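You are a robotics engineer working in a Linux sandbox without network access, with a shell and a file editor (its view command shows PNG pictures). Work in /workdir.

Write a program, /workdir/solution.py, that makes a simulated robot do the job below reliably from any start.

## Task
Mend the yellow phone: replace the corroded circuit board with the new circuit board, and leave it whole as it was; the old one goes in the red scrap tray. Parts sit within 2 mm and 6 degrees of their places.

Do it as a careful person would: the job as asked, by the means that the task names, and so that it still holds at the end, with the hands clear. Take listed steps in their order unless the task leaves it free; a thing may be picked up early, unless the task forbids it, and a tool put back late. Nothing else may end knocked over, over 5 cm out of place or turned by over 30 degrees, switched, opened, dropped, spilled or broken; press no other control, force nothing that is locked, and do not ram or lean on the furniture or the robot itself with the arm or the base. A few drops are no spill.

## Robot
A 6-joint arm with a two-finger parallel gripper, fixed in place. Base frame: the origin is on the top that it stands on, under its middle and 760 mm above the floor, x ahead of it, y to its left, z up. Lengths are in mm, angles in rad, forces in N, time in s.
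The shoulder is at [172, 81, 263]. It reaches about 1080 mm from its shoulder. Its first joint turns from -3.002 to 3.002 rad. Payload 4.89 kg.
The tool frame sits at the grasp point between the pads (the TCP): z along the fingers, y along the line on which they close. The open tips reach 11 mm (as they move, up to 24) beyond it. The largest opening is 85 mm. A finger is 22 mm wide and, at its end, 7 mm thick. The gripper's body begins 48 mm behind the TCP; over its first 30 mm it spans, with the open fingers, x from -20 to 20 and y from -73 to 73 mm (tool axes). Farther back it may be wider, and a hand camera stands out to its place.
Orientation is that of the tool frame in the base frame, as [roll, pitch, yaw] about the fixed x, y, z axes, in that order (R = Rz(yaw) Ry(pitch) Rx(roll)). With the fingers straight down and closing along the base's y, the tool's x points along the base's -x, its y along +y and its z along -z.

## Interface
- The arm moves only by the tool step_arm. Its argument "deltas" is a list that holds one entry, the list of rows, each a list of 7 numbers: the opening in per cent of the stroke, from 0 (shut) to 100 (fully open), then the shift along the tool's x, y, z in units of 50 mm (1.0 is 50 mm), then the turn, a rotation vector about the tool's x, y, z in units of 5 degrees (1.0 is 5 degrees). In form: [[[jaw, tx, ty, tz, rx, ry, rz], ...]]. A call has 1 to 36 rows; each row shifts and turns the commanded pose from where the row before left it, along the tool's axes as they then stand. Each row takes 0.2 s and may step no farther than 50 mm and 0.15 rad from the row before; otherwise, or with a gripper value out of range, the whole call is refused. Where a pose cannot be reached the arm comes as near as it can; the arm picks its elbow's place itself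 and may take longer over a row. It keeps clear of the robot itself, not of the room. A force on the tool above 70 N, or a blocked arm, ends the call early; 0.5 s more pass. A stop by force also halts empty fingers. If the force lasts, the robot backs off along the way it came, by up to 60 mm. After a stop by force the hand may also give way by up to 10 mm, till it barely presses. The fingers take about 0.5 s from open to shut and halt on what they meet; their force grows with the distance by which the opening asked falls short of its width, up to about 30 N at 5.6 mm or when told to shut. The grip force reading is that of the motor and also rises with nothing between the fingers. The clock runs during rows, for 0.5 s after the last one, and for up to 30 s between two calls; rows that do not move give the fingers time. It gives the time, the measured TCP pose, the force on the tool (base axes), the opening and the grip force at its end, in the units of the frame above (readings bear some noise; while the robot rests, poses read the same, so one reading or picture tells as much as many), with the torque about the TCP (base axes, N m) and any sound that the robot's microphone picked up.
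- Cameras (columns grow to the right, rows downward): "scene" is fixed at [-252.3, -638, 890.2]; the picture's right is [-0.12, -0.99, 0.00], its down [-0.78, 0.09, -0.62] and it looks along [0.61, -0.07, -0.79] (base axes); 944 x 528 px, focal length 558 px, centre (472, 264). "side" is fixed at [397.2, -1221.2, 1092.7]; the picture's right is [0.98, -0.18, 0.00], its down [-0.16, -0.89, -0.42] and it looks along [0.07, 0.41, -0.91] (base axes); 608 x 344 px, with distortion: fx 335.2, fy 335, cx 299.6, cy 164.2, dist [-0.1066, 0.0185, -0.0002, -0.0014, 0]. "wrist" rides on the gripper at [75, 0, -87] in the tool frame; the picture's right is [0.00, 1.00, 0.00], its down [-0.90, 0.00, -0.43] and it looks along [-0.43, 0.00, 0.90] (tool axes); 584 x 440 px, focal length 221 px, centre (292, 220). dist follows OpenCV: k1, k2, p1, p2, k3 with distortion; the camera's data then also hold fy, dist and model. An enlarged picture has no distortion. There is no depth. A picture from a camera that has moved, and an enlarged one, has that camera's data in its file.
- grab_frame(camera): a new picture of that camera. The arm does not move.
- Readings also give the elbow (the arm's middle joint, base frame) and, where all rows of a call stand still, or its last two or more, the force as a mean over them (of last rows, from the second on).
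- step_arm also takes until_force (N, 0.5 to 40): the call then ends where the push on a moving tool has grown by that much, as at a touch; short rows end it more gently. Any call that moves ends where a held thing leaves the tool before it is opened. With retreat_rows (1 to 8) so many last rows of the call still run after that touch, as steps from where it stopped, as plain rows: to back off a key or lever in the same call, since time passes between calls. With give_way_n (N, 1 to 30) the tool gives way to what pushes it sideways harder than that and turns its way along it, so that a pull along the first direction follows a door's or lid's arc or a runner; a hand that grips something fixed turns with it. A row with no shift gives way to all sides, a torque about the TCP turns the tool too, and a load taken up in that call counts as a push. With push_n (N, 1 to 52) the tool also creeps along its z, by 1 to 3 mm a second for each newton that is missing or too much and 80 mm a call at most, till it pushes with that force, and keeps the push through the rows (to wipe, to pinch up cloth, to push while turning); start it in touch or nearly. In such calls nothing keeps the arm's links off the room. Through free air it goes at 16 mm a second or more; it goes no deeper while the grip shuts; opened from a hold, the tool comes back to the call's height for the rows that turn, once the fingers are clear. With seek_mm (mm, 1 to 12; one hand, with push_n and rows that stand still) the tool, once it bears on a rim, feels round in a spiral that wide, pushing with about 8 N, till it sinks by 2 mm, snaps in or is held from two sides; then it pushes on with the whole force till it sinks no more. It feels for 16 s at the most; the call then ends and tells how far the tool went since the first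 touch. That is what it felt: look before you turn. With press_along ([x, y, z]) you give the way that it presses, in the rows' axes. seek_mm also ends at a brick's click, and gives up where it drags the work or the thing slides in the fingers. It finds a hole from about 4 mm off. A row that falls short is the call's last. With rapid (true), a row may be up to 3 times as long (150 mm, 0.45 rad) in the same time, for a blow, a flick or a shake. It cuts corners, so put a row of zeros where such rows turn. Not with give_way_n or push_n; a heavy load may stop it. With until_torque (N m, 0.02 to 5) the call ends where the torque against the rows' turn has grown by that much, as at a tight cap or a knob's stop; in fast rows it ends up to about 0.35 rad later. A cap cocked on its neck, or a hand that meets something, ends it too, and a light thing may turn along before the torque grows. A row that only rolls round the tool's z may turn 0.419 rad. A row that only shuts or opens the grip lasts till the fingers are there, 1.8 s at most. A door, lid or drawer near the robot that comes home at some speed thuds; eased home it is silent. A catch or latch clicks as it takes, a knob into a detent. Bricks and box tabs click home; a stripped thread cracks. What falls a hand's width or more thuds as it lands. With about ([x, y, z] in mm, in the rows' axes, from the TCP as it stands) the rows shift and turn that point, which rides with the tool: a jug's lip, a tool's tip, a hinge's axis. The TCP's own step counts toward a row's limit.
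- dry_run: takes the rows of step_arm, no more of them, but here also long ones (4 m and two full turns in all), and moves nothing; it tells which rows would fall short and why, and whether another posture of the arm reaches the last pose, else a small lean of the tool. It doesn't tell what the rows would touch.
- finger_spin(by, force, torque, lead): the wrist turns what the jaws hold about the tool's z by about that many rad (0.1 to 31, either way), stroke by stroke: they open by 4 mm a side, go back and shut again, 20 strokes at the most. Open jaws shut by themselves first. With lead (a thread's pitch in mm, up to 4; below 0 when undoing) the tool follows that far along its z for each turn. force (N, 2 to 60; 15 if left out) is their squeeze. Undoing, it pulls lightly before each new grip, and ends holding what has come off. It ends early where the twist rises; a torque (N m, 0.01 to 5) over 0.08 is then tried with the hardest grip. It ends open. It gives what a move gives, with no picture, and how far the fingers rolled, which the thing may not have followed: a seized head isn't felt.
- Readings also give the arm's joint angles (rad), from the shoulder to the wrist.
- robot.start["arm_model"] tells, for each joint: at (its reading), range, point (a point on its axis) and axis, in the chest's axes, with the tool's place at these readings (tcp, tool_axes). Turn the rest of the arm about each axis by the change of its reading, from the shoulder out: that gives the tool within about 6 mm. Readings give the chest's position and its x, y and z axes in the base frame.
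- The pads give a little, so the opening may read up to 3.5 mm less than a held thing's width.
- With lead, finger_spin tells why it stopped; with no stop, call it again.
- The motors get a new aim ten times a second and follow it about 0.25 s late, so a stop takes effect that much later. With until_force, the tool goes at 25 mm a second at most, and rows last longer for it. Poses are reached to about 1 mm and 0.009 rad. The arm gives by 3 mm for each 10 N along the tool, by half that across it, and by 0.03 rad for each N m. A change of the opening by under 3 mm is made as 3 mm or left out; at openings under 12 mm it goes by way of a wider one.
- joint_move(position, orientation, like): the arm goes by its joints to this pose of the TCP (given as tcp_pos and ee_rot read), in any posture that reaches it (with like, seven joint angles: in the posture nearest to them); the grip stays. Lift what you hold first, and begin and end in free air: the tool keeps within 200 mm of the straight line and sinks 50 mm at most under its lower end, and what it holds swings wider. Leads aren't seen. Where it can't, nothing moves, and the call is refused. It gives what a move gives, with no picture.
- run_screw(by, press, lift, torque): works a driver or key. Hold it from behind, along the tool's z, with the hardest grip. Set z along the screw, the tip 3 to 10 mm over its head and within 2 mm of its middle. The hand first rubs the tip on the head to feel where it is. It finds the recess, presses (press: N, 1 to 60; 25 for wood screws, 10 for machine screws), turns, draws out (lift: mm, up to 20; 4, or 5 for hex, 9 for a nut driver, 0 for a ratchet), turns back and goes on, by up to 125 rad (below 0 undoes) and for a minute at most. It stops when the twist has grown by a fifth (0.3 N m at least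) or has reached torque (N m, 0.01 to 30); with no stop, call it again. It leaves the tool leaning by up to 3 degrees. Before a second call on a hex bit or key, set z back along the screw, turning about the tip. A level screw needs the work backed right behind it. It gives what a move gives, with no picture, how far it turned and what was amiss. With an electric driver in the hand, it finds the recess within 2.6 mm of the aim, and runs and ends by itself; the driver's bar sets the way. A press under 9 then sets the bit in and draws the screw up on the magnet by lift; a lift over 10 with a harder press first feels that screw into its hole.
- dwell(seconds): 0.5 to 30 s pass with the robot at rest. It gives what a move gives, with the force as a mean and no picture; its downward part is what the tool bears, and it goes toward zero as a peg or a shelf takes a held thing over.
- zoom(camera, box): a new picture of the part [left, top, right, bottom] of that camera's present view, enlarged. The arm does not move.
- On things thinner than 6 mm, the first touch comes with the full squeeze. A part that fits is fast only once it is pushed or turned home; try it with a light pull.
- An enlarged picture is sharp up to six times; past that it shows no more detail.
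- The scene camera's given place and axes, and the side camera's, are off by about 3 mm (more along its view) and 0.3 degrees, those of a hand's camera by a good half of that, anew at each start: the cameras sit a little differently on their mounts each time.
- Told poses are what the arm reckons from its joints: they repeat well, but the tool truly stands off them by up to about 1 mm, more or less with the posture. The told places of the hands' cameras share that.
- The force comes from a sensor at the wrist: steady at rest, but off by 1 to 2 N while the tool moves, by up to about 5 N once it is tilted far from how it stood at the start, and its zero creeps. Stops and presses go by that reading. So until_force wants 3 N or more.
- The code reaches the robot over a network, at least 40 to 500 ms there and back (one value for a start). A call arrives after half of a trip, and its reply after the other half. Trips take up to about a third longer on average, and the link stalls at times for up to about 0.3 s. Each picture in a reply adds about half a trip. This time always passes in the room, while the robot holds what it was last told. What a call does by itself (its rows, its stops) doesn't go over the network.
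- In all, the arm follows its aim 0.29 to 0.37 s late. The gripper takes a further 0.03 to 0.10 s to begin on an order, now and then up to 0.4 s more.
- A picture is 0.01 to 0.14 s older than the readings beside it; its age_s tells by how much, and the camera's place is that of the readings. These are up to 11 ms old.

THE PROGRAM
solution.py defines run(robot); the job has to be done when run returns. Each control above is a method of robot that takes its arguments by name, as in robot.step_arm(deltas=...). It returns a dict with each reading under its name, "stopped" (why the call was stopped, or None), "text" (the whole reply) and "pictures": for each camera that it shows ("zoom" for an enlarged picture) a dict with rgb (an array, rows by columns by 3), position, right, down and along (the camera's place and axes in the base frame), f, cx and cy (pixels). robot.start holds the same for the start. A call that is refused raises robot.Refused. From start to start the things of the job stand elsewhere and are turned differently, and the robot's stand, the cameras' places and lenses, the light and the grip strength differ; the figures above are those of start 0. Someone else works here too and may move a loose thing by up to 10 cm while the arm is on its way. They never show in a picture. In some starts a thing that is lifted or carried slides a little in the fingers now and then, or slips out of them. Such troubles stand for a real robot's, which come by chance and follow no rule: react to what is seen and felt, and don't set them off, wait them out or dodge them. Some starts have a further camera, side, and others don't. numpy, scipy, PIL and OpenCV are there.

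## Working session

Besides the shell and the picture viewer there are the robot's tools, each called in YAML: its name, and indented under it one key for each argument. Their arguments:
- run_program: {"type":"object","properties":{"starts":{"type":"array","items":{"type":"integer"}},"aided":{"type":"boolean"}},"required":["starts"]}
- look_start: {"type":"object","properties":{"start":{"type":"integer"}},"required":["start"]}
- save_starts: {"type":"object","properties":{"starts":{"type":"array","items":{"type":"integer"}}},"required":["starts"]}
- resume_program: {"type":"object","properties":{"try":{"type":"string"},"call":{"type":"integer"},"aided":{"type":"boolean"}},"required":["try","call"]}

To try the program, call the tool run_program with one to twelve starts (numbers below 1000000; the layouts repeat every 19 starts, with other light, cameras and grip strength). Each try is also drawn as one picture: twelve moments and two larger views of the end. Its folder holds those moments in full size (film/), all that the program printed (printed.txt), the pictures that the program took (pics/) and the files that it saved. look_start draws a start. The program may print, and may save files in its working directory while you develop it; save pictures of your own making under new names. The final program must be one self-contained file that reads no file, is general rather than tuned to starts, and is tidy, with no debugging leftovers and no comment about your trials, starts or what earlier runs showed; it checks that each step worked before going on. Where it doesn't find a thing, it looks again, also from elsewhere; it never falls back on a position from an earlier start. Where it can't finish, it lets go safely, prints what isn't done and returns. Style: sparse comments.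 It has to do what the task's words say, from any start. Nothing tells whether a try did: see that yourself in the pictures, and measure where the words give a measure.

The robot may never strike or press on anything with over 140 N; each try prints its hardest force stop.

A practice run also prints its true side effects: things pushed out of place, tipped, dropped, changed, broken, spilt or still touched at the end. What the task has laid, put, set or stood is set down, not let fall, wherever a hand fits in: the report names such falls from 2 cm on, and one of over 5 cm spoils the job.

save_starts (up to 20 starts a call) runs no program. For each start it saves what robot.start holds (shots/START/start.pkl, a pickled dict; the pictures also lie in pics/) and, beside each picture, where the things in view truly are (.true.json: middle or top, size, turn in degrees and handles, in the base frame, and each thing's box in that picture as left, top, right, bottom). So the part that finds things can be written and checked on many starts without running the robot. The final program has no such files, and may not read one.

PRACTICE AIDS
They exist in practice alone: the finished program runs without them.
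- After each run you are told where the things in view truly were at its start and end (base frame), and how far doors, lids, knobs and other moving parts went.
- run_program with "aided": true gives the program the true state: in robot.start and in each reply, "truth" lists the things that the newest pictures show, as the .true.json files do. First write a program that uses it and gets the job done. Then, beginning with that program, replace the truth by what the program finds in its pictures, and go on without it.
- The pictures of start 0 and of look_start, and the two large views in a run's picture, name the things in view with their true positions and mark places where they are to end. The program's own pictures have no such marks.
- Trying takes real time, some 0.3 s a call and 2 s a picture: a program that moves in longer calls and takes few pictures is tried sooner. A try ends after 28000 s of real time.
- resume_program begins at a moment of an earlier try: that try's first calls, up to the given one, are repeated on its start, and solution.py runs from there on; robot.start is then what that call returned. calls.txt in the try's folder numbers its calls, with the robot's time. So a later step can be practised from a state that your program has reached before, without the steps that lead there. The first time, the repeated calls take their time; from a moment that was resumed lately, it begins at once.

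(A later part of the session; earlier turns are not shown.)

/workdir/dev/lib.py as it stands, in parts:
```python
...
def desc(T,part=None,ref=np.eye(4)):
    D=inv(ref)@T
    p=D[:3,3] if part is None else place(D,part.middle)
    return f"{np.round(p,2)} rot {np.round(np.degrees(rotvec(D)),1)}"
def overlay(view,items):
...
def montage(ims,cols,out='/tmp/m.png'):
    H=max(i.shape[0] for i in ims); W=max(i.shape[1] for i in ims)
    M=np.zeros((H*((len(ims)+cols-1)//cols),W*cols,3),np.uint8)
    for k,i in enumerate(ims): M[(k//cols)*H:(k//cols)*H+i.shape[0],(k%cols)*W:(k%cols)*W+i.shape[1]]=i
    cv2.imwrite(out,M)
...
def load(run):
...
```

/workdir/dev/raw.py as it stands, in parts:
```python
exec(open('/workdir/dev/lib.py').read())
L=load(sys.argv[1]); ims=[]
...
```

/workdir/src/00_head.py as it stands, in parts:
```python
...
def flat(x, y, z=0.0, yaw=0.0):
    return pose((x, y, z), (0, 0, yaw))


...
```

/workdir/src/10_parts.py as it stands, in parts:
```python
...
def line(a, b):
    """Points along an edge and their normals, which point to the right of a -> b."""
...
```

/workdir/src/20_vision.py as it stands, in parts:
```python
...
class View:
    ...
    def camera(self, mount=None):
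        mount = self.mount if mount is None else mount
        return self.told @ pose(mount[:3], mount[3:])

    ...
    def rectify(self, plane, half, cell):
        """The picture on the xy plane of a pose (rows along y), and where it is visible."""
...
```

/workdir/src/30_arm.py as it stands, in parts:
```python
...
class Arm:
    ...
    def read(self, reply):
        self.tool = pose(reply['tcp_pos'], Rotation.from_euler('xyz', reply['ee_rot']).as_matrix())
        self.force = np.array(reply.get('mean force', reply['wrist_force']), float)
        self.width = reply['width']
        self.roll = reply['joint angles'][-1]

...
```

run_program:
  starts: [0,1,2,3,5,6,7,9]

```text
start 0: the program ran to its end; ended at 427 s after 312 calls; force stops 0; side effects: none; picture: runs/029_start0/film.png
truly, at the start (base frame, mm): new circuit board middle [322.0, -350.0, 17.0], turned 135.0 degrees; phone shell middle [467.0, -495.0, 43.0], turned 135.0 degrees; red scrap tray top [608.0, -636.0, 12.0], turned 135.0 degrees; phone holder middle [467.0, -495.0, 26.0], turned 135.0 degrees; blue repair mat middle [474.0, -488.0, 8.0], turned 135.0 degrees
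truly, at the end (base frame, mm): new circuit board middle [467.0, -494.0, 40.0], turned 135.0 degrees; phone shell middle [467.0, -495.0, 43.0], turned 135.0 degrees; corroded circuit board middle [608.0, -636.0, 14.0], turned 135.0 degrees; red scrap tray top [608.0, -637.0, 12.0], turned 135.0 degrees; scrap tray middle [608.0, -637.0, 19.0], turned 135.0 degrees; phone holder middle [467.0, -495.0, 26.0], turned 135.0 degrees; blue repair mat middle [474.0, -488.0, 8.0], turned 135.0 degrees; phone leaflet middle [792.0, -882.0, 133.0], turned 127.0 degrees; opening strip middle [417.0, -883.0, 12.0], turned 140.0 degrees; speaker module middle [577.0, -947.0, 18.0], turned 135.0 degrees; tweezer leg middle [445.0, -924.0, 16.0], turned to -0.0 degrees (shut 0.0, open 3.0); tweezers middle [438.0, -930.0, 12.0], turned 119.0 degrees; pointed spudger middle [401.0, -938.0, 15.0], turned 144.0 degrees; opened phone middle [533.0, -991.0, 16.0], turned 135.0 degrees; dust brush middle [380.0, -948.0, 15.0], turned 143.0 degrees; bit wallet middle [250.0, -808.0, 18.0], turned 132.0 degrees
truly, parts that move: wallet flap turns from 178 (shut) to 0 (open) degrees: 0 at the start, 0 to 0 on the way, 0 at the end; tweezer leg turns from 0 (shut) to 3 (open) degrees: -0 at the start, -0 to -0 on the way, -0 at the end; temperature dial turns from 0 (shut) to 120 (open) degrees: 0 at the start, 0 to 0 on the way, 0 at the end
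36 INJECT shell 86/105
37 SLIP shell
44 FOUND shell [-80.   0.  23.] [-0.  0. -0.]
44 push shell [-80.34 -76.55  39.03] [ 0.31 52.    0.  ]
60 FOUND shell [-79.  52.  23.] [-0. -0. -0.]
60 grasp shell [ 0.   45.   57.03] [0. 0. 0.] 67
128 INJECT camera cover 74/100
130 SLIP camera cover
135 FOUND camera cover [ 74. -54.  16.] [ 0. -0. -1.]
135 grasp camera cover [ 0.   -3.05 64.45] [ -0.  -0. -90.] 46.90
240 INJECT camera block 27/80
241 SLIP camera block
246 FOUND camera block [-53. -73.  14.] [ 2. -1. -1.]
246 grasp camera block [-1.67 -0.   65.65] [ -0.  -0. -90.] 21.00
330 missed loudspeaker 42.90
338 FOUND loudspeaker [120. 100.  16.] [2. 0. 0.]
The phone is mended.

start 1: the program ran to its end; ended at 709 s after 421 calls; force stops 0; side effects: none; picture: runs/029_start1/film.png
truly, at the start (base frame, mm): new circuit board middle [425.0, -20.0, 17.0], turned 180.0 degrees; phone shell middle [630.0, -20.0, 43.0], turned 180.0 degrees; red scrap tray top [830.0, -20.0, 12.0], turned 180.0 degrees
truly, at the end (base frame, mm): new circuit board middle [630.0, -22.0, 40.0], turned -180.0 degrees; phone shell middle [630.0, -21.0, 43.0], turned -180.0 degrees; corroded circuit board middle [830.0, -20.0, 14.0], turned 180.0 degrees; red scrap tray top [830.0, -20.0, 12.0], turned 180.0 degrees; scrap tray middle [830.0, -20.0, 19.0], turned 180.0 degrees; phone holder middle [630.0, -21.0, 26.0], turned -180.0 degrees; blue repair mat middle [630.0, -10.0, 8.0], turned 180.0 degrees; opening strip middle [869.0, -330.0, 12.0], turned -175.0 degrees; speaker module middle [1027.0, -262.0, 18.0], turned 180.0 degrees; tweezer leg middle [917.0, -339.0, 16.0], turned to -0.0 degrees (shut 0.0, open 3.0); tweezers middle [918.0, -348.0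, 12.0], turned 164.0 degrees; phone leaflet middle [1163.0, -79.0, 133.0], turned -180.0 degrees; pointed spudger middle [897.0, -380.0, 15.0], turned -171.0 degrees; opened phone middle [1027.0, -325.0, 16.0], turned 180.0 degrees; dust brush middle [888.0, -402.0, 15.0], turned -172.0 degrees; bit wallet middle [698.0, -395.0, 18.0], turned 177.0 degrees
truly, parts that move: wallet flap turns from 178 (shut) to 0 (open) degrees: 0 at the start, 0 to 0 on the way, 0 at the end; tweezer leg turns from 0 (shut) to 3 (open) degrees: -0 at the start, -0 to -0 on the way, -0 at the end; temperature dial turns from 0 (shut) to 120 (open) degrees: 0 at the start, 0 to 0 on the way, 0 at the end
46 INJECT shell 15/105
48 SLIP shell
56 FOUND shell [-49.   1.  38.] [ -1. -45.  -1.]
56 push shell [-47.76  77.9   55.18] [ -0.95 -75.99   0.  ]
74 FOUND shell [-40.  -6.  45.] [ -2. -45.   9.]
74 grasp shell [-0.   -1.45 57.98] [0.   4.15 0.  ] 67
244 missed new board 40.30
249 grasp new board [ -0.   -22.    56.86] [-0.  0. -0.] 60.00
260 not inserted new board
284 STOP [-206.62   -1.12   35.12] stopped in row 3: the held thing left the tool; th
284 missed new board 43.20
288 grasp new board [  0.   -22.    56.86] [-0.  0. -0.] 60.00
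298 not inserted new board
322 missed new board 42.70
327 grasp new board [  0.   -22.    56.86] [-0.  0.  0.] 60.00
337 not inserted new board
361 STOP [-205.52   -0.62   36.12] stopped in row 2: the held thing left the tool; th
361 missed new board 43.20
365 grasp new board [ -0.   -22.    56.86] [-0.  0. -0.] 60.00
376 not inserted new board
430 INJECT camera block 4/81
432 SLIP camera block
439 FOUND camera block [-70. -80.  13.] [ 1.  2. -1.]
582 FOUND shell [-136.   74.   23.] [-0.  0.  2.]
594 INJECT shell 121/154
596 SLIP shell
604 FOUND shell [-49.  18.  39.] [ -1. -45.  -3.]
604 push shell [-54.17 -59.2   55.82] [ 4.8  75.85  0.  ]
625 FOUND shell [-43.  94.  39.] [ -3. -45.  -6.]
625 grasp shell [ 0.   45.   57.03] [ 0. -0. -0.] 67
The phone is mended.

start 2: the program ran to its end; ended at 140 s after 93 calls; force stops 0; side effects: none; picture: runs/029_start2/film.png
truly, at the start (base frame, mm): new circuit board middle [357.0, -385.0, 17.0], turned 135.0 degrees; phone shell middle [502.0, -530.0, 43.0], turned 135.0 degrees; red scrap tray top [643.0, -672.0, 12.0], turned 135.0 degrees; temperature dial middle [42.0, -414.0, 30.0], turned to 0.0 degrees (shut 0.0, open 120.0); warming plate switch middle [9.0, -394.0, 31.0], turned to -12.0 degrees (shut -12.0, open 12.0); warming plate middle [-28.0, -509.0, 35.0], turned 137.0 degrees; screw dish middle [184.0, -417.0, 7.0], turned 135.0 degrees; battery clip middle [-116.0, -339.0, 53.0], turned to -0.0 degrees (shut 0.0, open 100.0); battery charger middle [-92.0, -318.0, 27.0], turned 132.0 degrees; charger switch middle [-57.0, -246.0, 23.0], turned to -12.0 degrees (shut -12.0, open 12.0)
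truly, at the end (base frame, mm): new circuit board middle [357.0, -385.0, 17.0], turned 135.0 degrees; camera block middle [469.0, -563.0, 43.0], turned 135.0 degrees; battery pack middle [578.0, -593.0, 11.0], turned 135.0 degrees; camera cover middle [533.0, -623.0, 12.0], turned -42.0 degrees; loudspeaker middle [625.0, -547.0, 12.0], turned 135.0 degrees; phone shell middle [428.0, -457.0, 15.0], turned 135.0 degrees; corroded circuit board middle [502.0, -530.0, 40.0], turned 135.0 degrees; red scrap tray top [643.0, -672.0, 12.0], turned 135.0 degrees; phone holder middle [502.0, -530.0, 26.0], turned 135.0 degrees; blue repair mat middle [509.0, -523.0, 8.0], turned 135.0 degrees; scrap tray middle [643.0, -672.0, 19.0], turned 135.0 degrees; wallet flap middle [217.0, -767.0, 13.0], turned to 0.0 degrees (shut 178.0, open 0.0); screw dish middle [184.0, -417.0, 7.0], turned 135.0 degrees; bit wallet middle [285.0, -844.0, 18.0], turned 132.0 degrees; opening strip middle [452.0, -918.0, 12.0], turned 140.0 degrees; tweezer leg middle [480.0, -959.0, 16.0], turned to -0.0 degrees (shut 0.0, open 3.0)
truly, parts that move: temperature dial turns from 0 (shut) to 120 (open) degrees: 0 at the start, 0 to 0 on the way, 0 at the end; warming plate switch turns from -12 (shut) to 12 (open) degrees: -12 at the start, -12 to -12 on the way, -12 at the end; battery clip turns from 0 (shut) to 100 (open) degrees: -0 at the start, -0 to -0 on the way, -0 at the end; charger switch turns from -12 (shut) to 12 (open) degrees: -12 at the start, -12 to -12 on the way, -12 at the end; wallet flap turns from 178 (shut) to 0 (open) degrees: 0 at the start, 0 to 0 on the way, 0 at the end; tweezer leg turns from 0 (shut) to 3 (open) degrees: -0 at the start, -0 to -0 on the way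, -0 at the end
91 INJECT camera cover 39/98
93 SLIP camera cover
Stopped: the camera cover was not found. Not done: take out the camera cover; take out the camera block; put the corroded board in the tray; fit the new board; fit the camera block; fit the camera cover; fit the loudspeaker; fit the battery; fit the shell; check the tray

start 3: the program ran to its end; ended at 627 s after 470 calls; force stops 0; side effects: none; picture: runs/029_start3/film.png
truly, at the start (base frame, mm): new circuit board middle [357.0, -385.0, 17.0], turned 135.0 degrees; phone shell middle [502.0, -530.0, 43.0], turned 135.0 degrees; red scrap tray top [643.0, -672.0, 12.0], turned 135.0 degrees
truly, at the end (base frame, mm): new circuit board middle [500.0, -532.0, 40.0], turned 136.0 degrees; phone shell middle [500.0, -532.0, 43.0], turned 135.0 degrees; corroded circuit board middle [642.0, -673.0, 14.0], turned 136.0 degrees; red scrap tray top [643.0, -672.0, 12.0], turned 136.0 degrees; scrap tray middle [643.0, -672.0, 19.0], turned 136.0 degrees; phone holder middle [500.0, -532.0, 26.0], turned 136.0 degrees; blue repair mat middle [507.0, -525.0, 8.0], turned 136.0 degrees; opening strip middle [452.0, -918.0, 12.0], turned 140.0 degrees; phone leaflet middle [831.0, -925.0, 133.0], turned 117.0 degrees; speaker module middle [613.0, -982.0, 18.0], turned 135.0 degrees; tweezer leg middle [480.0, -959.0, 16.0], turned to -0.0 degrees (shut 0.0, open 3.0); tweezers middle [474.0, -966.0, 12.0], turned 119.0 degrees; star bit middle [329.0, -850.0, 16.0], turned 132.0 degrees; pointed spudger middle [436.0, -974.0, 15.0], turned 144.0 degrees; opened phone middle [568.0, -1027.0, 16.0], turned 135.0 degrees; star bit middle [296.0, -809.0, 16.0], turned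 132.0 degrees
truly, parts that move: wallet flap turns from 178 (shut) to 0 (open) degrees: 0 at the start, 0 to 0 on the way, 0 at the end; tweezer leg turns from 0 (shut) to 3 (open) degrees: -0 at the start, -0 to -0 on the way, -0 at the end; temperature dial turns from 0 (shut) to 120 (open) degrees: 0 at the start, 0 to 0 on the way, 0 at the end; warming plate switch turns from -12 (shut) to 12 (open) degrees: -12 at the start, -12 to -12 on the way, -12 at the end
55 INJECT battery 71/98
56 SLIP battery
62 FOUND battery [74. 10. 15.] [-1. -0.  1.]
62 grasp battery [ 0.   -0.   61.43] [ -0.  -0. -90.] 67
149 INJECT corroded board 107/200
151 SLIP corroded board
157 FOUND corroded board [104.  -0.  16.] [-1. -0.  1.]
159 push corroded board [144.87   0.1   33.06] [-4.   -0.05  0.  ]
176 FOUND corroded board [101.  -1.  17.] [-0.  0.  1.]
176 grasp corroded board [ 0.   44.   56.86] [ 0. -0. -0.] 60.00
213 INJECT new board 26/205
214 SLIP new board
220 FOUND new board [-181.   -1.   15.] [ 1. 13.  0.]
220 push new board [-180.82   73.38   32.49] [ -0.01 -76.     0.  ]
235 FOUND new board [-178.  -16.   15.] [ 0. 11.  0.]
235 push new board [-178.51   57.55   31.79] [  0.13 -60.     0.  ]
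250 FOUND new board [-178.  -17.   15.] [ 0. 12.  0.]
250 push new board [-178.07   56.66   31.82] [  0.04 -60.     0.  ]
266 FOUND new board [-177.  -28.   14.] [ 0. 11. -0.]
266 push new board [-177.02   46.08   31.79] [ -0.03 -52.     0.  ]
282 FOUND new board [-176.  -38.   15.] [ 4.  2. -0.]
287 blocked new board [-0.13 -0.05 -1.97]
293 FOUND new board [-176.  -38.   15.] [ 4.  2. -0.]
293 grasp new board [ 0.   36.92 56.9 ] [-0.   -0.71 -0.  ] 60.00
299 missed new board 43.20
303 push new board [-170.03   35.48   32.03] [ -1.01 -35.99   0.  ]
320 FOUND new board [-172.  -66.   13.] [ 4. -0. -2.]
320 grasp new board [ 0.   -7.33 57.86] [0. 0. 0.] 55.00
321 push new board [-169.16    7.74   33.79] [ -0.4  -11.99   0.  ]
337 FOUND new board [-172.  -78.    9.] [ 0. -0. -2.]
337 grasp new board [  0.   -44.    56.86] [0. 0. 0.] 60.00
344 missed new board 36.70
348 push new board [-164.25   -3.87   32.03] [ 0.06 -4.    0.  ]
363 FOUND new board [-163.  -81.   10.] [ 0. -0.  1.]
363 grasp new board [  0.   -44.    56.86] [0. 0. 0.] 60.00
434 INJECT camera cover 3/98
435 SLIP camera cover
441 FOUND camera cover [ 86. -59.  16.] [ 1. -0.  0.]
530 INJECT shell 46/104
532 SLIP shell
538 FOUND shell [-62.   0.  31.] [  0. -18.  -0.]
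538 push shell [-62.01 -76.72  48.01] [ 0.15 28.    0.  ]
553 FOUND shell [-65.  28.  30.] [ -1. -14.  -0.]
553 push shell [-65.03 -48.69  48.18] [0.02 4.   0.  ]
565 FOUND shell [-65.  33.  30.] [ -1. -14.  -0.]
565 grasp shell [ 0.   45.   57.53] [0. 0. 0.] 64.50
The phone is mended.

start 5: the program ran to its end; ended at 376 s after 276 calls; force stops 0; side effects: none; picture: runs/029_start5/film.png
truly, at the start (base frame, mm): new circuit board middle [357.0, -385.0, 17.0], turned 135.0 degrees; phone shell middle [502.0, -530.0, 43.0], turned 135.0 degrees; red scrap tray top [643.0, -672.0, 12.0], turned 135.0 degrees
truly, at the end (base frame, mm): new circuit board middle [503.0, -530.0, 40.0], turned 135.0 degrees; phone shell middle [502.0, -530.0, 43.0], turned 135.0 degrees; corroded circuit board middle [644.0, -672.0, 14.0], turned 135.0 degrees; red scrap tray top [644.0, -672.0, 12.0], turned 135.0 degrees; scrap tray middle [644.0, -672.0, 19.0], turned 135.0 degrees; phone holder middle [502.0, -530.0, 26.0], turned 135.0 degrees; blue repair mat middle [509.0, -523.0, 8.0], turned 135.0 degrees; opening strip middle [452.0, -918.0, 12.0], turned 140.0 degrees; speaker module middle [613.0, -982.0, 18.0], turned 135.0 degrees; phone leaflet middle [842.0, -925.0, 133.0], turned 141.0 degrees; tweezer leg middle [480.0, -959.0, 16.0], turned to -0.0 degrees (shut 0.0, open 3.0); tweezers middle [474.0, -966.0, 12.0], turned 119.0 degrees; star bit middle [344.0, -866.0, 16.0], turned 132.0 degrees; flat bit middle [338.0, -861.0, 16.0], turned 132.0 degrees; pointed spudger middle [436.0, -974.0, 15.0], turned 144.0 degrees; opened phone middle [568.0, -1027.0, 16.0], turned 135.0 degrees
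truly, parts that move: wallet flap turns from 178 (shut) to 0 (open) degrees: 0 at the start, 0 to 0 on the way, 0 at the end; tweezer leg turns from 0 (shut) to 3 (open) degrees: -0 at the start, -0 to -0 on the way, -0 at the end
38 INJECT shell 64/105
39 SLIP shell
45 FOUND shell [-71.   1.  30.] [  0. -15.   1.]
47 grasp shell [ 0.   -0.   59.53] [ 0.  0. -0.] 64.50
138 INJECT camera block 1/81
140 SLIP camera block
145 FOUND camera block [ -3. -48.  48.] [ 2. -4.  1.]
273 INJECT loudspeaker 22/106
275 SLIP loudspeaker
280 FOUND loudspeaker [91. 71. 16.] [ 2. -1.  5.]
The phone is mended.

start 6: the program ran to its end; ended at 186 s after 130 calls; force stops 0; side effects: none; picture: runs/029_start6/film.png
truly, at the start (base frame, mm): new circuit board middle [425.0, -20.0, 17.0], turned 180.0 degrees; phone shell middle [630.0, -20.0, 43.0], turned 180.0 degrees; red scrap tray top [830.0, -20.0, 12.0], turned 180.0 degrees; phone holder middle [630.0, -20.0, 26.0], turned 180.0 degrees; blue repair mat middle [630.0, -10.0, 8.0], turned 180.0 degrees
truly, at the end (base frame, mm): new circuit board middle [425.0, -20.0, 17.0], turned -180.0 degrees; camera block middle [630.0, -67.0, 43.0], turned -180.0 degrees; battery pack middle [630.0, -11.0, 44.0], turned 180.0 degrees; camera cover middle [630.0, -57.0, 44.0], turned -180.0 degrees; loudspeaker middle [630.0, 26.0, 44.0], turned -180.0 degrees; phone shell middle [545.0, -28.0, 15.0], turned -180.0 degrees; corroded circuit board middle [630.0, -20.0, 40.0], turned 180.0 degrees; red scrap tray top [830.0, -20.0, 12.0], turned -180.0 degrees; phone holder middle [630.0, -20.0, 26.0], turned -180.0 degrees; blue repair mat middle [630.0, -10.0, 8.0], turned -180.0 degrees; screw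 dish middle [325.0, -165.0, 7.0], turned 180.0 degrees; scrap tray middle [830.0, -20.0, 19.0], turned -180.0 degrees; star bit middle [659.0, -362.0, 16.0], turned 177.0 degrees; wallet flap middle [595.0, -389.0, 13.0], turned to 0.0 degrees (shut 178.0, open 0.0); temperature dial middle [222.0, -263.0, 30.0], turned to 0.0 degrees (shut 0.0, open 120.0); star bit middle [653.0, -407.0, 16.0], turned 177.0 degrees
truly, parts that move: wallet flap turns from 178 (shut) to 0 (open) degrees: 0 at the start, 0 to 0 on the way, 0 at the end; tweezer leg turns from 0 (shut) to 3 (open) degrees: -0 at the start, -0 to -0 on the way, -0 at the end; temperature dial turns from 0 (shut) to 120 (open) degrees: 0 at the start, 0 to 0 on the way, 0 at the end
37 INJECT shell 89/105
39 SLIP shell
45 FOUND shell [-86.  -0.  23.] [-0.  0.  0.]
45 grasp shell [ 0.    0.   57.53] [0. 0. 0.] 67
50 blocked shell [-0.27 -0.5  -3.5 ]
56 FOUND shell [-86.  -0.  23.] [-0.  0.  0.]
56 grasp shell [  0.   -22.5   57.53] [0. 0. 0.] 67
61 blocked shell [-0.04  0.09 -3.5 ]
67 FOUND shell [-86.  -0.  22.] [-0.  0.  0.]
67 grasp shell [ 0.   22.5  57.53] [0. 0. 0.] 67
72 blocked shell [ 0.24 -0.1  -3.4 ]
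78 FOUND shell [-86.  -0.  22.] [-0.  0.  0.]
78 grasp shell [  0.   -45.    57.53] [0. 0. 0.] 67
83 blocked shell [-0.12  0.51 -3.5 ]
89 FOUND shell [-86.  -0.  22.] [-0.  0.  0.]
89 grasp shell [ 0.   45.   57.53] [0. 0. 0.] 67
94 blocked shell [-0.29  0.13 -3.4 ]
100 FOUND shell [-86.  -0.  22.] [-0.  0.  0.]
100 push shell [-85.82  76.89  39.03] [ 0.01 -4.    0.  ]
115 FOUND shell [-86.  -3.  22.] [-0.  0.  0.]
115 grasp shell [ 0.    0.   57.53] [0. 0. 0.] 67
120 blocked shell [-0.05  0.58 -3.6 ]
126 FOUND shell [-86.  -3.  23.] [-0.  0.  0.]
126 grasp shell [  0.   -22.5   57.53] [0. 0. 0.] 67
131 blocked shell [-0.26  0.94 -3.5 ]
137 FOUND shell [-86.  -3.  23.] [-0.  0.  0.]
137 grasp shell [ 0.   22.5  57.53] [0. 0. 0.] 67
142 blocked shell [ 0.23 -0.33 -3.6 ]
148 FOUND shell [-85.  -3.  23.] [-0.  0.  0.]
148 grasp shell [  0.   -45.    57.53] [0. 0. 0.] 67
153 blocked shell [ 0.29  0.72 -3.7 ]
159 FOUND shell [-85.  -3.  22.] [-0.  0.  0.]
159 grasp shell [ 0.   45.   57.53] [0. 0. 0.] 67
164 blocked shell [-0.25  0.13 -3.3 ]
170 FOUND shell [-86.  -3.  22.] [-0.  0.  0.]
170 push shell [-86.26  73.48  39.03] [ 0.03 -4.    0.  ]
184 FOUND shell [-86.  -8.  22.] [-0.  0.  0.]
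Stopped: the shell could not be gripped. Not done: take out the shell; take out the battery; take out the loudspeaker; take out the camera cover; take out the camera block; put the corroded board in the tray; fit the new board; fit the camera block; fit the camera cover; fit the loudspeaker; fit the battery; fit the shell; check the tray

start 7: the program ran to its end; ended at 363 s after 257 calls; force stops 0; side effects: none; picture: runs/029_start7/film.png
truly, at the start (base frame, mm): new circuit board middle [375.0, -20.0, 17.0], turned 180.0 degrees; phone shell middle [580.0, -20.0, 43.0], turned 180.0 degrees; red scrap tray top [780.0, -20.0, 12.0], turned 180.0 degrees; warming plate middle [190.0, -380.0, 35.0], turned -178.0 degrees; temperature dial middle [172.0, -263.0, 30.0], turned to 0.0 degrees (shut 0.0, open 120.0); warming plate switch middle [135.0, -272.0, 31.0], turned to -12.0 degrees (shut -12.0, open 12.0); screw dish middle [275.0, -165.0, 7.0], turned 180.0 degrees; wallet flap middle [545.0, -389.0, 13.0], turned to 0.0 degrees (shut 178.0, open 0.0); battery clip middle [8.0, -322.0, 53.0], turned to -0.0 degrees (shut 0.0, open 100.0); battery charger middle [10.0, -290.0, 27.0], turned 177.0 degrees
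truly, at the end (base frame, mm): new circuit board middle [579.0, -20.0, 40.0], turned -180.0 degrees; camera block middle [511.0, -119.0, 11.0], turned -135.0 degrees; battery pack middle [678.0, -10.0, 11.0], turned 180.0 degrees; camera cover middle [672.0, -81.0, 12.0], turned 179.0 degrees; loudspeaker middle [681.0, 58.0, 12.0], turned 180.0 degrees; phone shell middle [475.0, -60.0, 15.0], turned 179.0 degrees; corroded circuit board middle [779.0, -20.0, 14.0], turned 180.0 degrees; red scrap tray top [779.0, -20.0, 12.0], turned 180.0 degrees; phone holder middle [580.0, -20.0, 26.0], turned -180.0 degrees; blue repair mat middle [580.0, -10.0, 8.0], turned -180.0 degrees; scrap tray middle [779.0, -20.0, 19.0], turned 180.0 degrees; screw dish middle [275.0, -165.0, 7.0], turned 180.0 degrees; wallet flap middle [545.0, -389.0, 13.0], turned to 0.0 degrees (shut 178.0, open 0.0); bit wallet middle [648.0, -395.0, 18.0], turned 177.0 degrees; opening strip middle [819.0, -329.0, 12.0], turned -175.0 degrees; tweezer leg middle [868.0, -339.0, 16.0], turned to -0.0 degrees (shut 0.0, open 3.0)
truly, parts that move: temperature dial turns from 0 (shut) to 120 (open) degrees: 0 at the start, 0 to 0 on the way, 0 at the end; warming plate switch turns from -12 (shut) to 12 (open) degrees: -12 at the start, -12 to -12 on the way, -12 at the end; wallet flap turns from 178 (shut) to 0 (open) degrees: 0 at the start, 0 to 0 on the way, 0 at the end; battery clip turns from 0 (shut) to 100 (open) degrees: -0 at the start, -0 to -0 on the way, -0 at the end; tweezer leg turns from 0 (shut) to 3 (open) degrees: -0 at the start, -0 to -0 on the way, -0 at the end
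78 INJECT loudspeaker 5/106
79 SLIP loudspeaker
84 FOUND loudspeaker [ 3. 45. 51.] [11. -0. -0.]
119 STOP [ 96.35 -61.23  42.63] stopped in row 6: the held thing left the tool; th
119 SLIP camera cover
124 FOUND camera cover [ 92. -62.  15.] [-0. -0. -1.]
182 INJECT new board 117/205
184 SLIP new board
190 FOUND new board [-96.   1.  24.] [-0. -0. -0.]
190 push new board [-95.2   74.54  46.03] [ -0.21 -36.     0.  ]
206 FOUND new board [-96. -42.  24.] [-0. -0. -1.]
206 grasp new board [  0.   -36.67  56.86] [-0.  0.  0.] 60.00
213 STOP [-97.14 -79.05  46.73] stopped in row 3: the held thing left the tool; th
213 missed new board 39.20
217 push new board [-91.35  32.17  46.03] [-0.22 -3.99  0.  ]
233 FOUND new board [-96. -46.  23.] [-1. -0. -3.]
233 grasp new board [ -0.   -29.33  56.86] [-0. -0. -0.] 60.00
238 missed new board 41.60
243 push new board [-92.24  29.    46.03] [-0.26 -3.99  0.  ]
259 FOUND new board [-97. -49.  24.] [-0. -0. -4.]
259 grasp new board [  0.   -29.33  56.86] [-0. -0. -0.] 60.00
266 missed new board 44.80
270 push new board [-88.94  25.86  46.03] [-0.15 -4.    0.  ]
286 FOUND new board [-92. -52.  24.] [-0. -0. -2.]
286 push new board [-88.73  21.83  46.03] [ -0.84 -19.98   0.  ]
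302 FOUND new board [-93. -61.  24.] [-0. -0. -3.]
302 push new board [-89.29  13.41  46.03] [ -0.55 -11.99   0.  ]
318 FOUND new board [-93. -73.  24.] [-0. -0. -2.]
318 grasp new board [  0.   -44.    56.86] [-0. -0.  0.] 60.00
Stopped: the camera block lies where it cannot be gripped. Not done: fit the camera block; fit the camera cover; fit the loudspeaker; fit the battery; fit the shell; check the tray

start 9: the program ran to its end; ended at 369 s after 261 calls; force stops 0; side effects: none; picture: runs/029_start9/film.png
truly, at the start (base frame, mm): new circuit board middle [322.0, -350.0, 17.0], turned 135.0 degrees; phone shell middle [467.0, -495.0, 43.0], turned 135.0 degrees; red scrap tray top [608.0, -636.0, 12.0], turned 135.0 degrees; phone holder middle [467.0, -495.0, 26.0], turned 135.0 degrees; blue repair mat middle [474.0, -488.0, 8.0], turned 135.0 degrees; screw dish middle [148.0, -382.0, 7.0], turned 135.0 degrees; scrap tray middle [608.0, -636.0, 19.0], turned 135.0 degrees
truly, at the end (base frame, mm): new circuit board middle [467.0, -495.0, 40.0], turned 135.0 degrees; phone shell middle [467.0, -495.0, 43.0], turned 135.0 degrees; corroded circuit board middle [609.0, -636.0, 14.0], turned 135.0 degrees; red scrap tray top [608.0, -637.0, 12.0], turned 135.0 degrees; scrap tray middle [608.0, -637.0, 19.0], turned 135.0 degrees; phone holder middle [467.0, -495.0, 26.0], turned 135.0 degrees; blue repair mat middle [474.0, -488.0, 8.0], turned 135.0 degrees; opening strip middle [417.0, -883.0, 12.0], turned 140.0 degrees; speaker module middle [577.0, -947.0, 18.0], turned 135.0 degrees; tweezer leg middle [445.0, -924.0, 16.0], turned to -0.0 degrees (shut 0.0, open 3.0); phone leaflet middle [804.0, -905.0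, 133.0], turned 134.0 degrees; tweezers middle [438.0, -930.0, 12.0], turned 119.0 degrees; pointed spudger middle [401.0, -938.0, 15.0], turned 144.0 degrees; opened phone middle [533.0, -991.0, 16.0], turned 135.0 degrees; dust brush middle [380.0, -948.0, 15.0], turned 143.0 degrees; bit wallet middle [250.0, -808.0, 18.0], turned 132.0 degrees
truly, parts that move: wallet flap turns from 178 (shut) to 0 (open) degrees: 0 at the start, 0 to 0 on the way, 0 at the end; tweezer leg turns from 0 (shut) to 3 (open) degrees: -0 at the start, -0 to -0 on the way, -0 at the end; temperature dial turns from 0 (shut) to 120 (open) degrees: 0 at the start, 0 to 0 on the way, 0 at the end; charger switch turns from -12 (shut) to 12 (open) degrees: -12 at the start, -12 to -12 on the way, -12 at the end
77 INJECT loudspeaker 39/104
79 SLIP loudspeaker
85 FOUND loudspeaker [44. 61. 32.] [-13.  37. -17.]
85 grasp loudspeaker [ 0.   -6.73 62.9 ] [ 0.   17.85  0.  ] 60.00
142 INJECT camera block 65/81
144 SLIP camera block
149 FOUND camera block [-52. -73.  13.] [ 1. -4. -3.]
149 grasp camera block [-4.17 -0.   65.65] [ -0.  -0. -90.] 21.00
The phone is mended.
```

```bash
cd /workdir && c(){ cut -c1-165 | sed 's/|J.*//; s/M\[/M[/; s/stopped in row/row/'; }; grep -B5 -A1 -m2 "missed new board" runs/029_start1/trace.txt | c; grep -A6 -m1 "grasp new board \[ -0.   -22" runs/029_start1/trace.txt | c; echo; grep -A6 -m2 "push new board" runs/029_start3/trace.txt | c; echo;  grep -B4 -m1 "blocked shell" runs/029_start6/trace.txt | c; grep -B5 -m2 "missed new board" runs/029_start7/trace.txt | c
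```

```text
## 235 c134 grasp new board [ 0.    0.   57.36] [0. 0. 0.] 60.00
237.8 c135 [-206.02   -0.52   67.32] [3.139, 0.0, 1.569] F[0.2, 0.3, 0.1] M[-0.02, 0.02, 0.01] w60.5 g0.0    
## 238 c136 [30] see new board [-204.8   -0.4   16.8] r[0. 0. 0.] 0.96 
241.6 c137 [-205.82   -0.52   34.72] [3.139, 0.0, 1.569] F[0.1, -1.3, 1.2] M[0.17, 0.01, 0.01] w60.5 g0.2 {'until_force': 6} row 9: the force on the tool 
244.1 c138 [-204.42   -1.42   39.82] [3.141, 0.002, 1.569] F[-0.7, -0.5, 14.9] M[0.09, 0.03, 0.0] w40.3 g5.0    
## 244 c138 missed new board 40.30
246.7 c139 [-204.62   -1.32   40.42] [-3.14, 0.0, 1.569] F[-0.2, -0.9, 0.3] M[0.11, -0.02, -0.01] w60.0 g0.0    
--
277.8 c158 [-206.12   -0.92   67.32] [-3.14, 0.0, 1.569] F[0.9, -1.1, 0.1] M[0.18, 0.12, -0.01] w59.5 g0.0    
## 278 c159 [35] see new board [-206.    -0.9   16.8] r[-0.   0.  -0.2] 0.95 
281.3 c160 [-206.22   -0.82   34.82] [3.141, -0.002, 1.569] F[-0.6, 0.1, 3.7] M[0.0, -0.05, 0.02] w60.0 g0.2 {'until_force': 6}   
283.6 c161 [-206.62   -1.12   35.12] [-3.137, -0.002, 1.568] F[-0.5, 0.2, 1.7] M[-0.03, 0.08, -0.01] w43.2 g0.7  row 3: the held thing left the tool; the 
## 284 c161 STOP [-206.62   -1.12   35.12] row 3: the held thing left the tool; th
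## 284 c161 missed new board 43.20
285.4 c162 [-206.62   -1.02   35.12] [-3.138, -0.002, 1.568] F[0.7, 0.1, 0.5] M[-0.02, 0.09, 0.01] w60.0 g0.1    
## 249 c142 grasp new board [ -0.   -22.    56.86] [-0.  0. -0.] 60.00
251.5 c143 [-205.1   -22.82   67.52] [-3.14, -0.002, 1.569] F[0.0, -0.7, 1.9] M[0.1, 0.02, 0.01] w60.0 g0.1    
## 252 c144 [32] see new board [-204.5   -0.2   16.7] r[ 0.1 -0.1 -0.1] 0.97 
255.0 c145 [-204.8   -23.02   33.12] [-3.14, -0.002, 1.569] F[0.3, -0.6, 0.1] M[0.07, 0.04, 0.01] w60.0 g0.1 {'until_force': 6}   
257.5 c146 [-204.8   -23.02   33.22] [-3.14, -0.002, 1.569] F[0.1, -0.4, 0.4] M[0.04, 0.01, 0.01] w51.1 g32.4    
259.7 c147 [-204.7   -23.02   41.22] [-3.14, -0.002, 1.569] F[0.3, 0.0, 0.5] M[-0.01, 0.05, -0.01] w51.1 g32.3    
## 260 c147 not inserted new board

## 220 c155 push new board [-180.82   73.38   32.49] [ -0.01 -76.     0.  ]
222.2 c156 [-180.76   74.09   72.27] [-3.14, 0.0, 0.785] F[0.1, -0.1, -0.3] M[0.01, -0.01, 0.01] w0.0 g29.0    
224.5 c157 [-180.26   73.17   35.57] [-3.14, 0.0, 0.784] F[0.0, 0.1, 0.2] M[-0.03, 0.01, 0.01] w0.0 g29.1 {'until_force': 5}   
226.2 c158 [-179.7    73.45   31.97] [-3.14, 0.0, 0.784] F[-0.2, 0.1, 0.5] M[-0.05, -0.03, 0.02] w0.0 g28.7 {'until_force': 4.0}   
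228.3 c159 [-180.31   54.85   31.97] [-3.14, -0.005, 0.786] F[0.1, 0.2, 0.5] M[-0.07, 0.06, 0.0] w0.0 g29.0 {'until_force': 12} row 7: the force on the to
229.2 c160 [-180.53   57.33   33.07] [3.138, 0.001, 0.785] F[0.0, 0.0, 0.0] M[-0.01, 0.0, 0.01] w0.0 g28.5    
230.1 c161 [-181.09   56.9    73.37] [3.137, 0.001, 0.785] F[-0.3, -0.3, -0.2] M[0.05, -0.03, 0.0] w0.0 g28.6    
--
## 235 c165 push new board [-178.51   57.55   31.79] [  0.13 -60.     0.  ]
237.9 c166 [-178.26   57.47   73.47] [3.138, 0.003, 0.785] F[-0.2, 0.1, -0.1] M[-0.03, -0.03, 0.0] w0.0 g28.7    
240.2 c167 [-177.63   57.4    34.57] [3.138, 0.001, 0.785] F[0.2, 0.2, 0.3] M[-0.03, 0.05, 0.01] w0.0 g28.5 {'until_force': 5}   
241.9 c168 [-177.63   57.26   31.77] [3.138, 0.001, 0.785] F[-0.6, 0.6, 3.0] M[0.01, 0.02, 0.01] w0.0 g25.9 {'until_force': 4.0}   
243.2 c169 [-178.12   52.67   31.87] [3.138, 0.0, 0.782] F[-0.1, 1.0, 2.9] M[0.01, -0.01, -0.03] w0.0 g25.8 {'until_force': 12} row 4: the force on the to
244.1 c170 [-178.05   54.72   31.87] [3.138, 0.002, 0.786] F[-0.5, -0.2, 0.3] M[-0.03, -0.01, 0.01] w0.0 g28.9    
245.2 c171 [-178.47   55.28   72.87] [3.138, 0.002, 0.786] F[0.0, 0.0, -0.5] M[-0.01, 0.01, -0.01] w0.0 g29.1    

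## 45 c28 grasp shell [ 0.    0.   57.53] [0. 0. 0.] 67
47.0 c29 [-85.97  -0.34  68.33] [-3.138, -0.007, 1.573] F[-0.3, -0.2, 0.0] M[0.04, -0.04, 0.02] w67.3 g0.0    
## 47 c30 [12] see shell [-85.7   0.   22.2] r[-0.1  0.1  0.1] 1.00 
50.3 c31 [-86.17  -0.24  33.03] [3.14, 0.0, 1.571] F[-0.9, 0.0, 1.3] M[0.0, -0.07, 0.0] w67.3 g0.1 {'until_force': 6} row 10: the force on the tool change
## 50 c31 blocked shell [-0.27 -0.5  -3.5 ]
207.9 c143 [-97.24 -78.75  67.83] [3.138, 0.007, 1.56] F[-0.2, 0.4, 0.3] M[-0.05, -0.03, -0.01] w60.4 g0.0    
## 208 c144 [41] see new board [-96.9 -41.8  23.9] r[-0.2 -0.2 -0.6] 0.97 
210.4 c145 [-96.94 -78.85  41.23] [3.14, 0.007, 1.56] F[0.0, 0.0, 3.2] M[0.07, 0.03, 0.0] w60.4 g0.9 {'until_force': 6}   
212.9 c146 [-97.14 -79.05  46.73] [-3.138, 0.009, 1.561] F[0.4, -0.1, 3.0] M[0.01, 0.02, 0.0] w39.2 g0.2  row 3: the held thing left the tool; the command
## 213 c146 STOP [-97.14 -79.05  46.73] row 3: the held thing left the tool; th
## 213 c146 missed new board 39.20
--
## 233 c162 grasp new board [ -0.   -29.33  56.86] [-0. -0. -0.] 60.00
234.4 c163 [-98.14 -74.85  67.43] [3.136, 0.011, 1.513] F[-0.1, 0.0, 0.3] M[0.0, -0.01, 0.01] w60.0 g0.0    
## 234 c164 [47] see new board [-96.1 -45.7  23.7] r[-0.2 -0.1 -3. ] 0.97 
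236.8 c165 [-97.64 -74.85  41.33] [-3.142, 0.002, 1.513] F[0.2, 0.3, 3.0] M[0.06, 0.06, -0.02] w60.0 g0.1 {'until_force': 6}   
238.4 c166 [-98.14 -75.65  46.13] [-3.136, 0.012, 1.518] F[-1.7, -0.5, 18.0] M[-0.06, 0.27, -0.01] w41.6 g5.0    
## 238 c166 missed new board 41.60
```

```bash
cd /workdir && grep -h review runs/029_start7/trace.txt | head -4; grep -h "\] hunt new" runs/029_start3/trace.txt | head -3;  grep -h "\] hunt new" runs/029_start7/trace.txt | head -2; grep -h "scan camera cover" runs/029_start2/trace.txt; cat > dev/pick.py <<'E'
exec(open('/workdir/dev/lib.py').read())
ims=[]; cache={}
for a in sys.argv[2:]:
    raw=a.endswith('r'); r,i=a.rstrip('r').split(':')
    if r not in cache: cache[r]=load(r+'/')
    e=cache[r][int(i)]
    im=e['rgb'][:,:,::-1].copy() if raw else overlay(e['view'],[(e['part'],e['T'],(0,255,0))])
    cv2.putText(im,f"{a} {e['tag']} {e['q']:.2f}",(4,14),0,.5,(0,255,255),1); ims.append(im)
montage(ims,int(sys.argv[1]))
E
sed -i 's/^PARTS=.*/PARTS={l.name:l for p in list(globals().values()) if isinstance(p,Part) for l,_ in p.looks}/' dev/lib.py; sed -n 159,160p runs/029_start3/calls.txt | cut -c1-300; grep -m1 " c159 " runs/029_start3/trace.txt | cut -c100-260
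```

```text
## 84 c56 [15] review shell [-104.4   -0.3   21.9] r[-0.   0.1 -0.1] 0.48 
## 124 c85 [22] review scrap tray [201.4  -0.5  30. ] r[0. 0. 0.] 0.73 
## 124 c85 [23] review battery [98.1  9.3 13.8] r[-0.  0.  0.] 0.92 
## 190 c132 [35] review shell [-104.2   -0.4   22.2] r[ 0.   0.  -0.1] 0.23 
## 220 c155 [45] hunt new board [-180.8   -0.8   15.2] r[ 0.5 12.7  0. ] 0.96 0.96 gap -0.5
## 235 c165 [48] hunt new board [-178.3  -16.6   14.6] r[ 0.3 11.5  0.1] 0.97 0.99 gap -0.3
## 250 c175 [51] hunt new board [-178.   -17.5   14.7] r[ 0.3 11.6  0. ] 0.97 0.98 gap -0.3
## 190 c132 [34] hunt new board [-96.1   0.5  23.6] r[-0.1 -0.2 -0.3] 0.97 0.97 gap -0.2
## 206 c142 [38] hunt new board [-96.9 -41.7  23.8] r[-0.3 -0.2 -0.6] 0.98 0.95 gap -0.2
## 96 c68 [16] scan camera cover [ 86.8 -43.3  16.7] r[ -4.3 -12.1   2.8] 0.35 
## 98 c70 [17] scan camera cover [  2.2 -53.8  50.8] r[   7.2    0.8 -179.7] 0.46 
## 112 c78 [21] scan camera cover [ 86.8 -42.9  17.1] r[-4.8 -1.3  2. ] 0.40 
## 123 c82 [23] scan camera cover [  0.8 -58.2  53.1] r[  2.4   2.  179.9] 0.43 
## 123 c83 [24] scan camera cover [ -1.  -55.6  40.5] r[  -3.3  -10.8 -177. ] 0.41 
## 123 c84 [25] scan camera cover [ -3.6 -59.1  30.9] r[ 16.9  -8.9 178. ] 0.46 
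## 123 c85 [26] scan camera cover [ -5.  -59.4  24. ] r[   7.6    6.7 -179.4] 0.46 
159 228.3 s step_arm
160 229.2 s step_arm
.0 g29.0 {'until_force': 12} stopped in row 7: the force on the tool changed by as much a  |J[-1.07, 0.541, 0.0, 2.149, 2.686, 1.566, 1.286]
```

```bash
cd /workdir && grep "hunt camera cover" runs/029_start2/trace.txt | head -3; python dev/pick.py 3 029_start1:30r 029_start3:45r 029_start3:48r 029_start7:37r 029_start6:12r 029_start2:16r
```

```text
## 105 c72 [18] hunt camera cover [ -3.1 -54.7  31.3] r[  -0.5   32.3 -176.5] 0.40 0.38 gap -20.1
## 106 c74 [19] hunt camera cover [ -0.3 -57.5  43.1] r[  -4.9   -5.6 -178.5] 0.53 0.40 gap -10.6
## 108 c76 [20] hunt camera cover [ -2.3 -58.6  40.9] r[  0.2 -28.3 177.6] 0.48 0.22 gap -9.5
```

View /tmp/m.png

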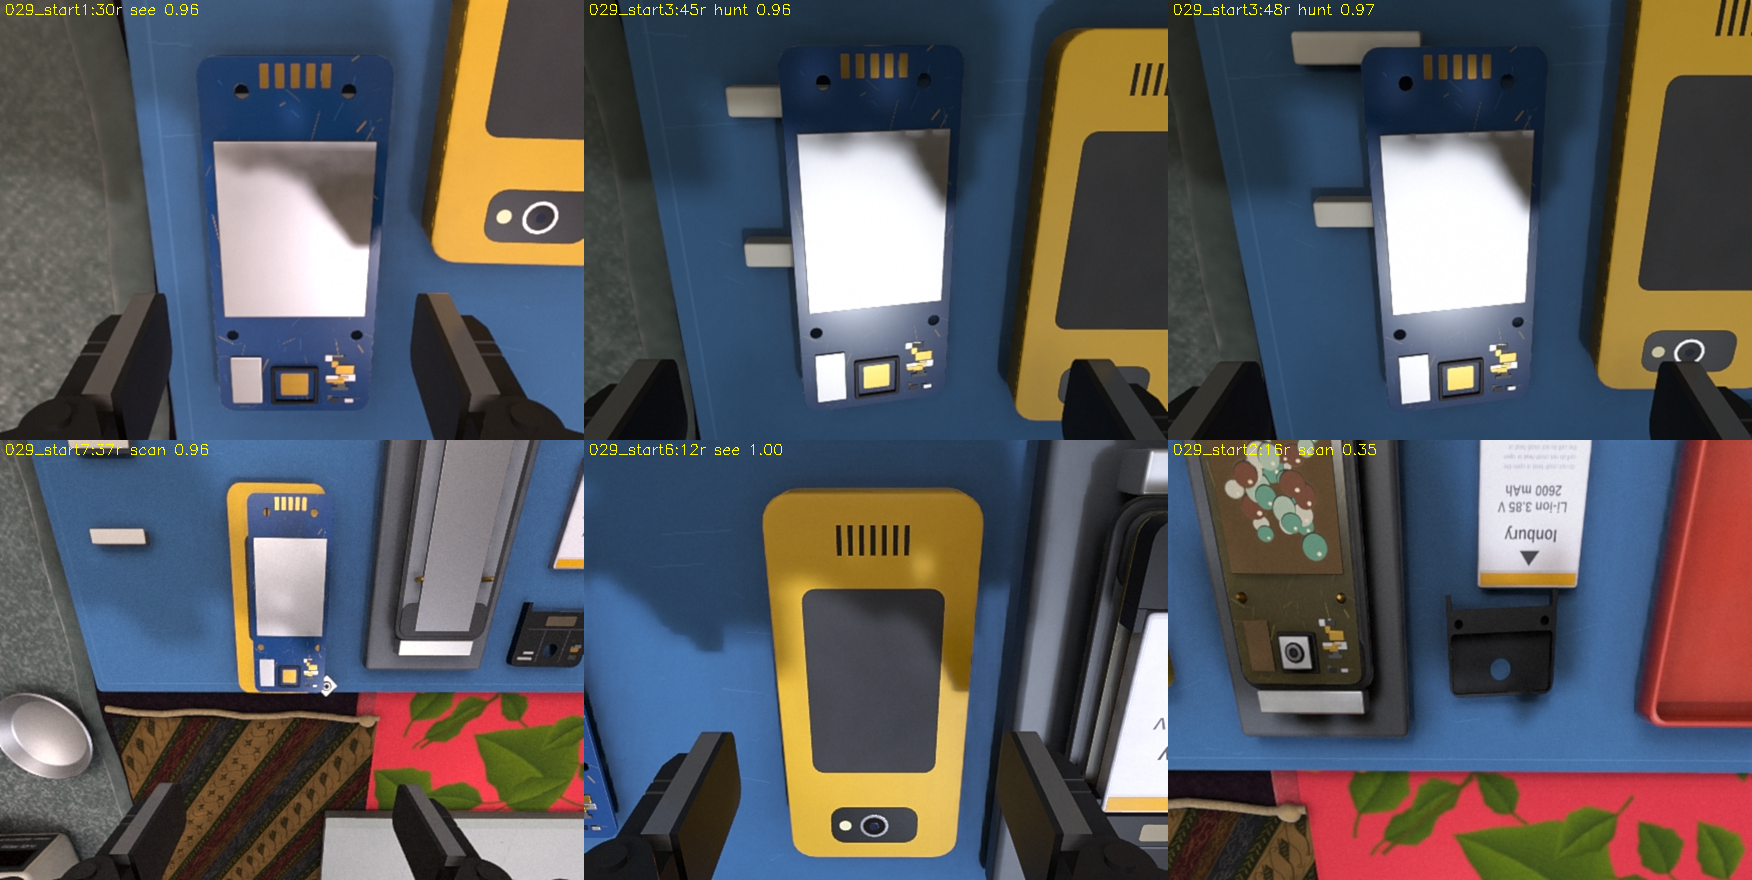

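```bash
cd /workdir && cat > /tmp/t5.py <<'E'
exec(open('/workdir/dev/lib.py').read())
def ortho(run,i,c,z,half,cell):
    e=load(run)[i]; im,seen,xs,ys=e['view'].rectify(e['phone']@flat(*c,z),half,cell)
    im=np.clip(255*(im/255)**0.7,0,255).astype(np.uint8)[::-1,:,::-1].copy()
    for x in range(-300,300,10):
        if abs(x-c[0])<half[0]:
            p=int((x-c[0]+half[0])/cell); cv2.line(im,(p,0),(p,8),(0,255,255),1); 
            if x%20==0: cv2.putText(im,str(x),(p-12,20),0,.35,(0,255,255),1)
        if abs(x-c[1])<half[1]:
            p=int((c[1]+half[1]-x)/cell); cv2.line(im,(0,p),(8,p),(0,255,255),1)
            if x%20==0: cv2.putText(im,str(x),(10,p+4),0,.35,(0,255,255),1)
    print(run,i,desc(e['view'].camera(),None,e['phone']))
    return im
L=load('029_start3/')
print([(i,e['tag'],e['part'] and e['part'].name) for i,e in enumerate(L) if 43<i<75 and e['tag'] in('scan',)])
montage([ortho('029_start3/',44,(-200,0),15,(50,100),.25),ortho('029_start3/',62,(-200,0),15,(50,100),.25),ortho('029_start6/',10,(-30,0),20,(60,100),.25),ortho('029_start7/',37,(-30,-20),20,(60,100),.25)],4)
E
python /tmp/t5.py; grep "scan" runs/029_start6/trace.txt | head -2
```

```text
[(44, 'scan', 'new board'), (47, 'scan', 'new board'), (50, 'scan', 'new board'), (53, 'scan', 'new board'), (56, 'scan', 'new board'), (60, 'scan', 'new board'), (65, 'scan', 'new board'), (70, 'scan', 'new board')]
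029_start3/ 44 [-142.3     1.86  235.21] rot [154.7   0.1   0.1]
029_start3/ 62 [-174.16  -36.14  234.8 ] rot [154.8   0.2  -0.2]
029_start6/ 10 [-84.85  63.92 173.18] rot [154.9   0.7  -0.3]
029_start7/ 37 [-94.81 -35.67 236.54] rot [154.7   0.1  -0.2]
## 42 c26 [9] scan shell [-86.1  -0.   22.4] r[-0.6 -0.1  0. ] 1.00 
## 53 c34 [13] scan shell [-85.8  -0.1  22.7] r[-0.6  0.4  0.1] 1.00 
```

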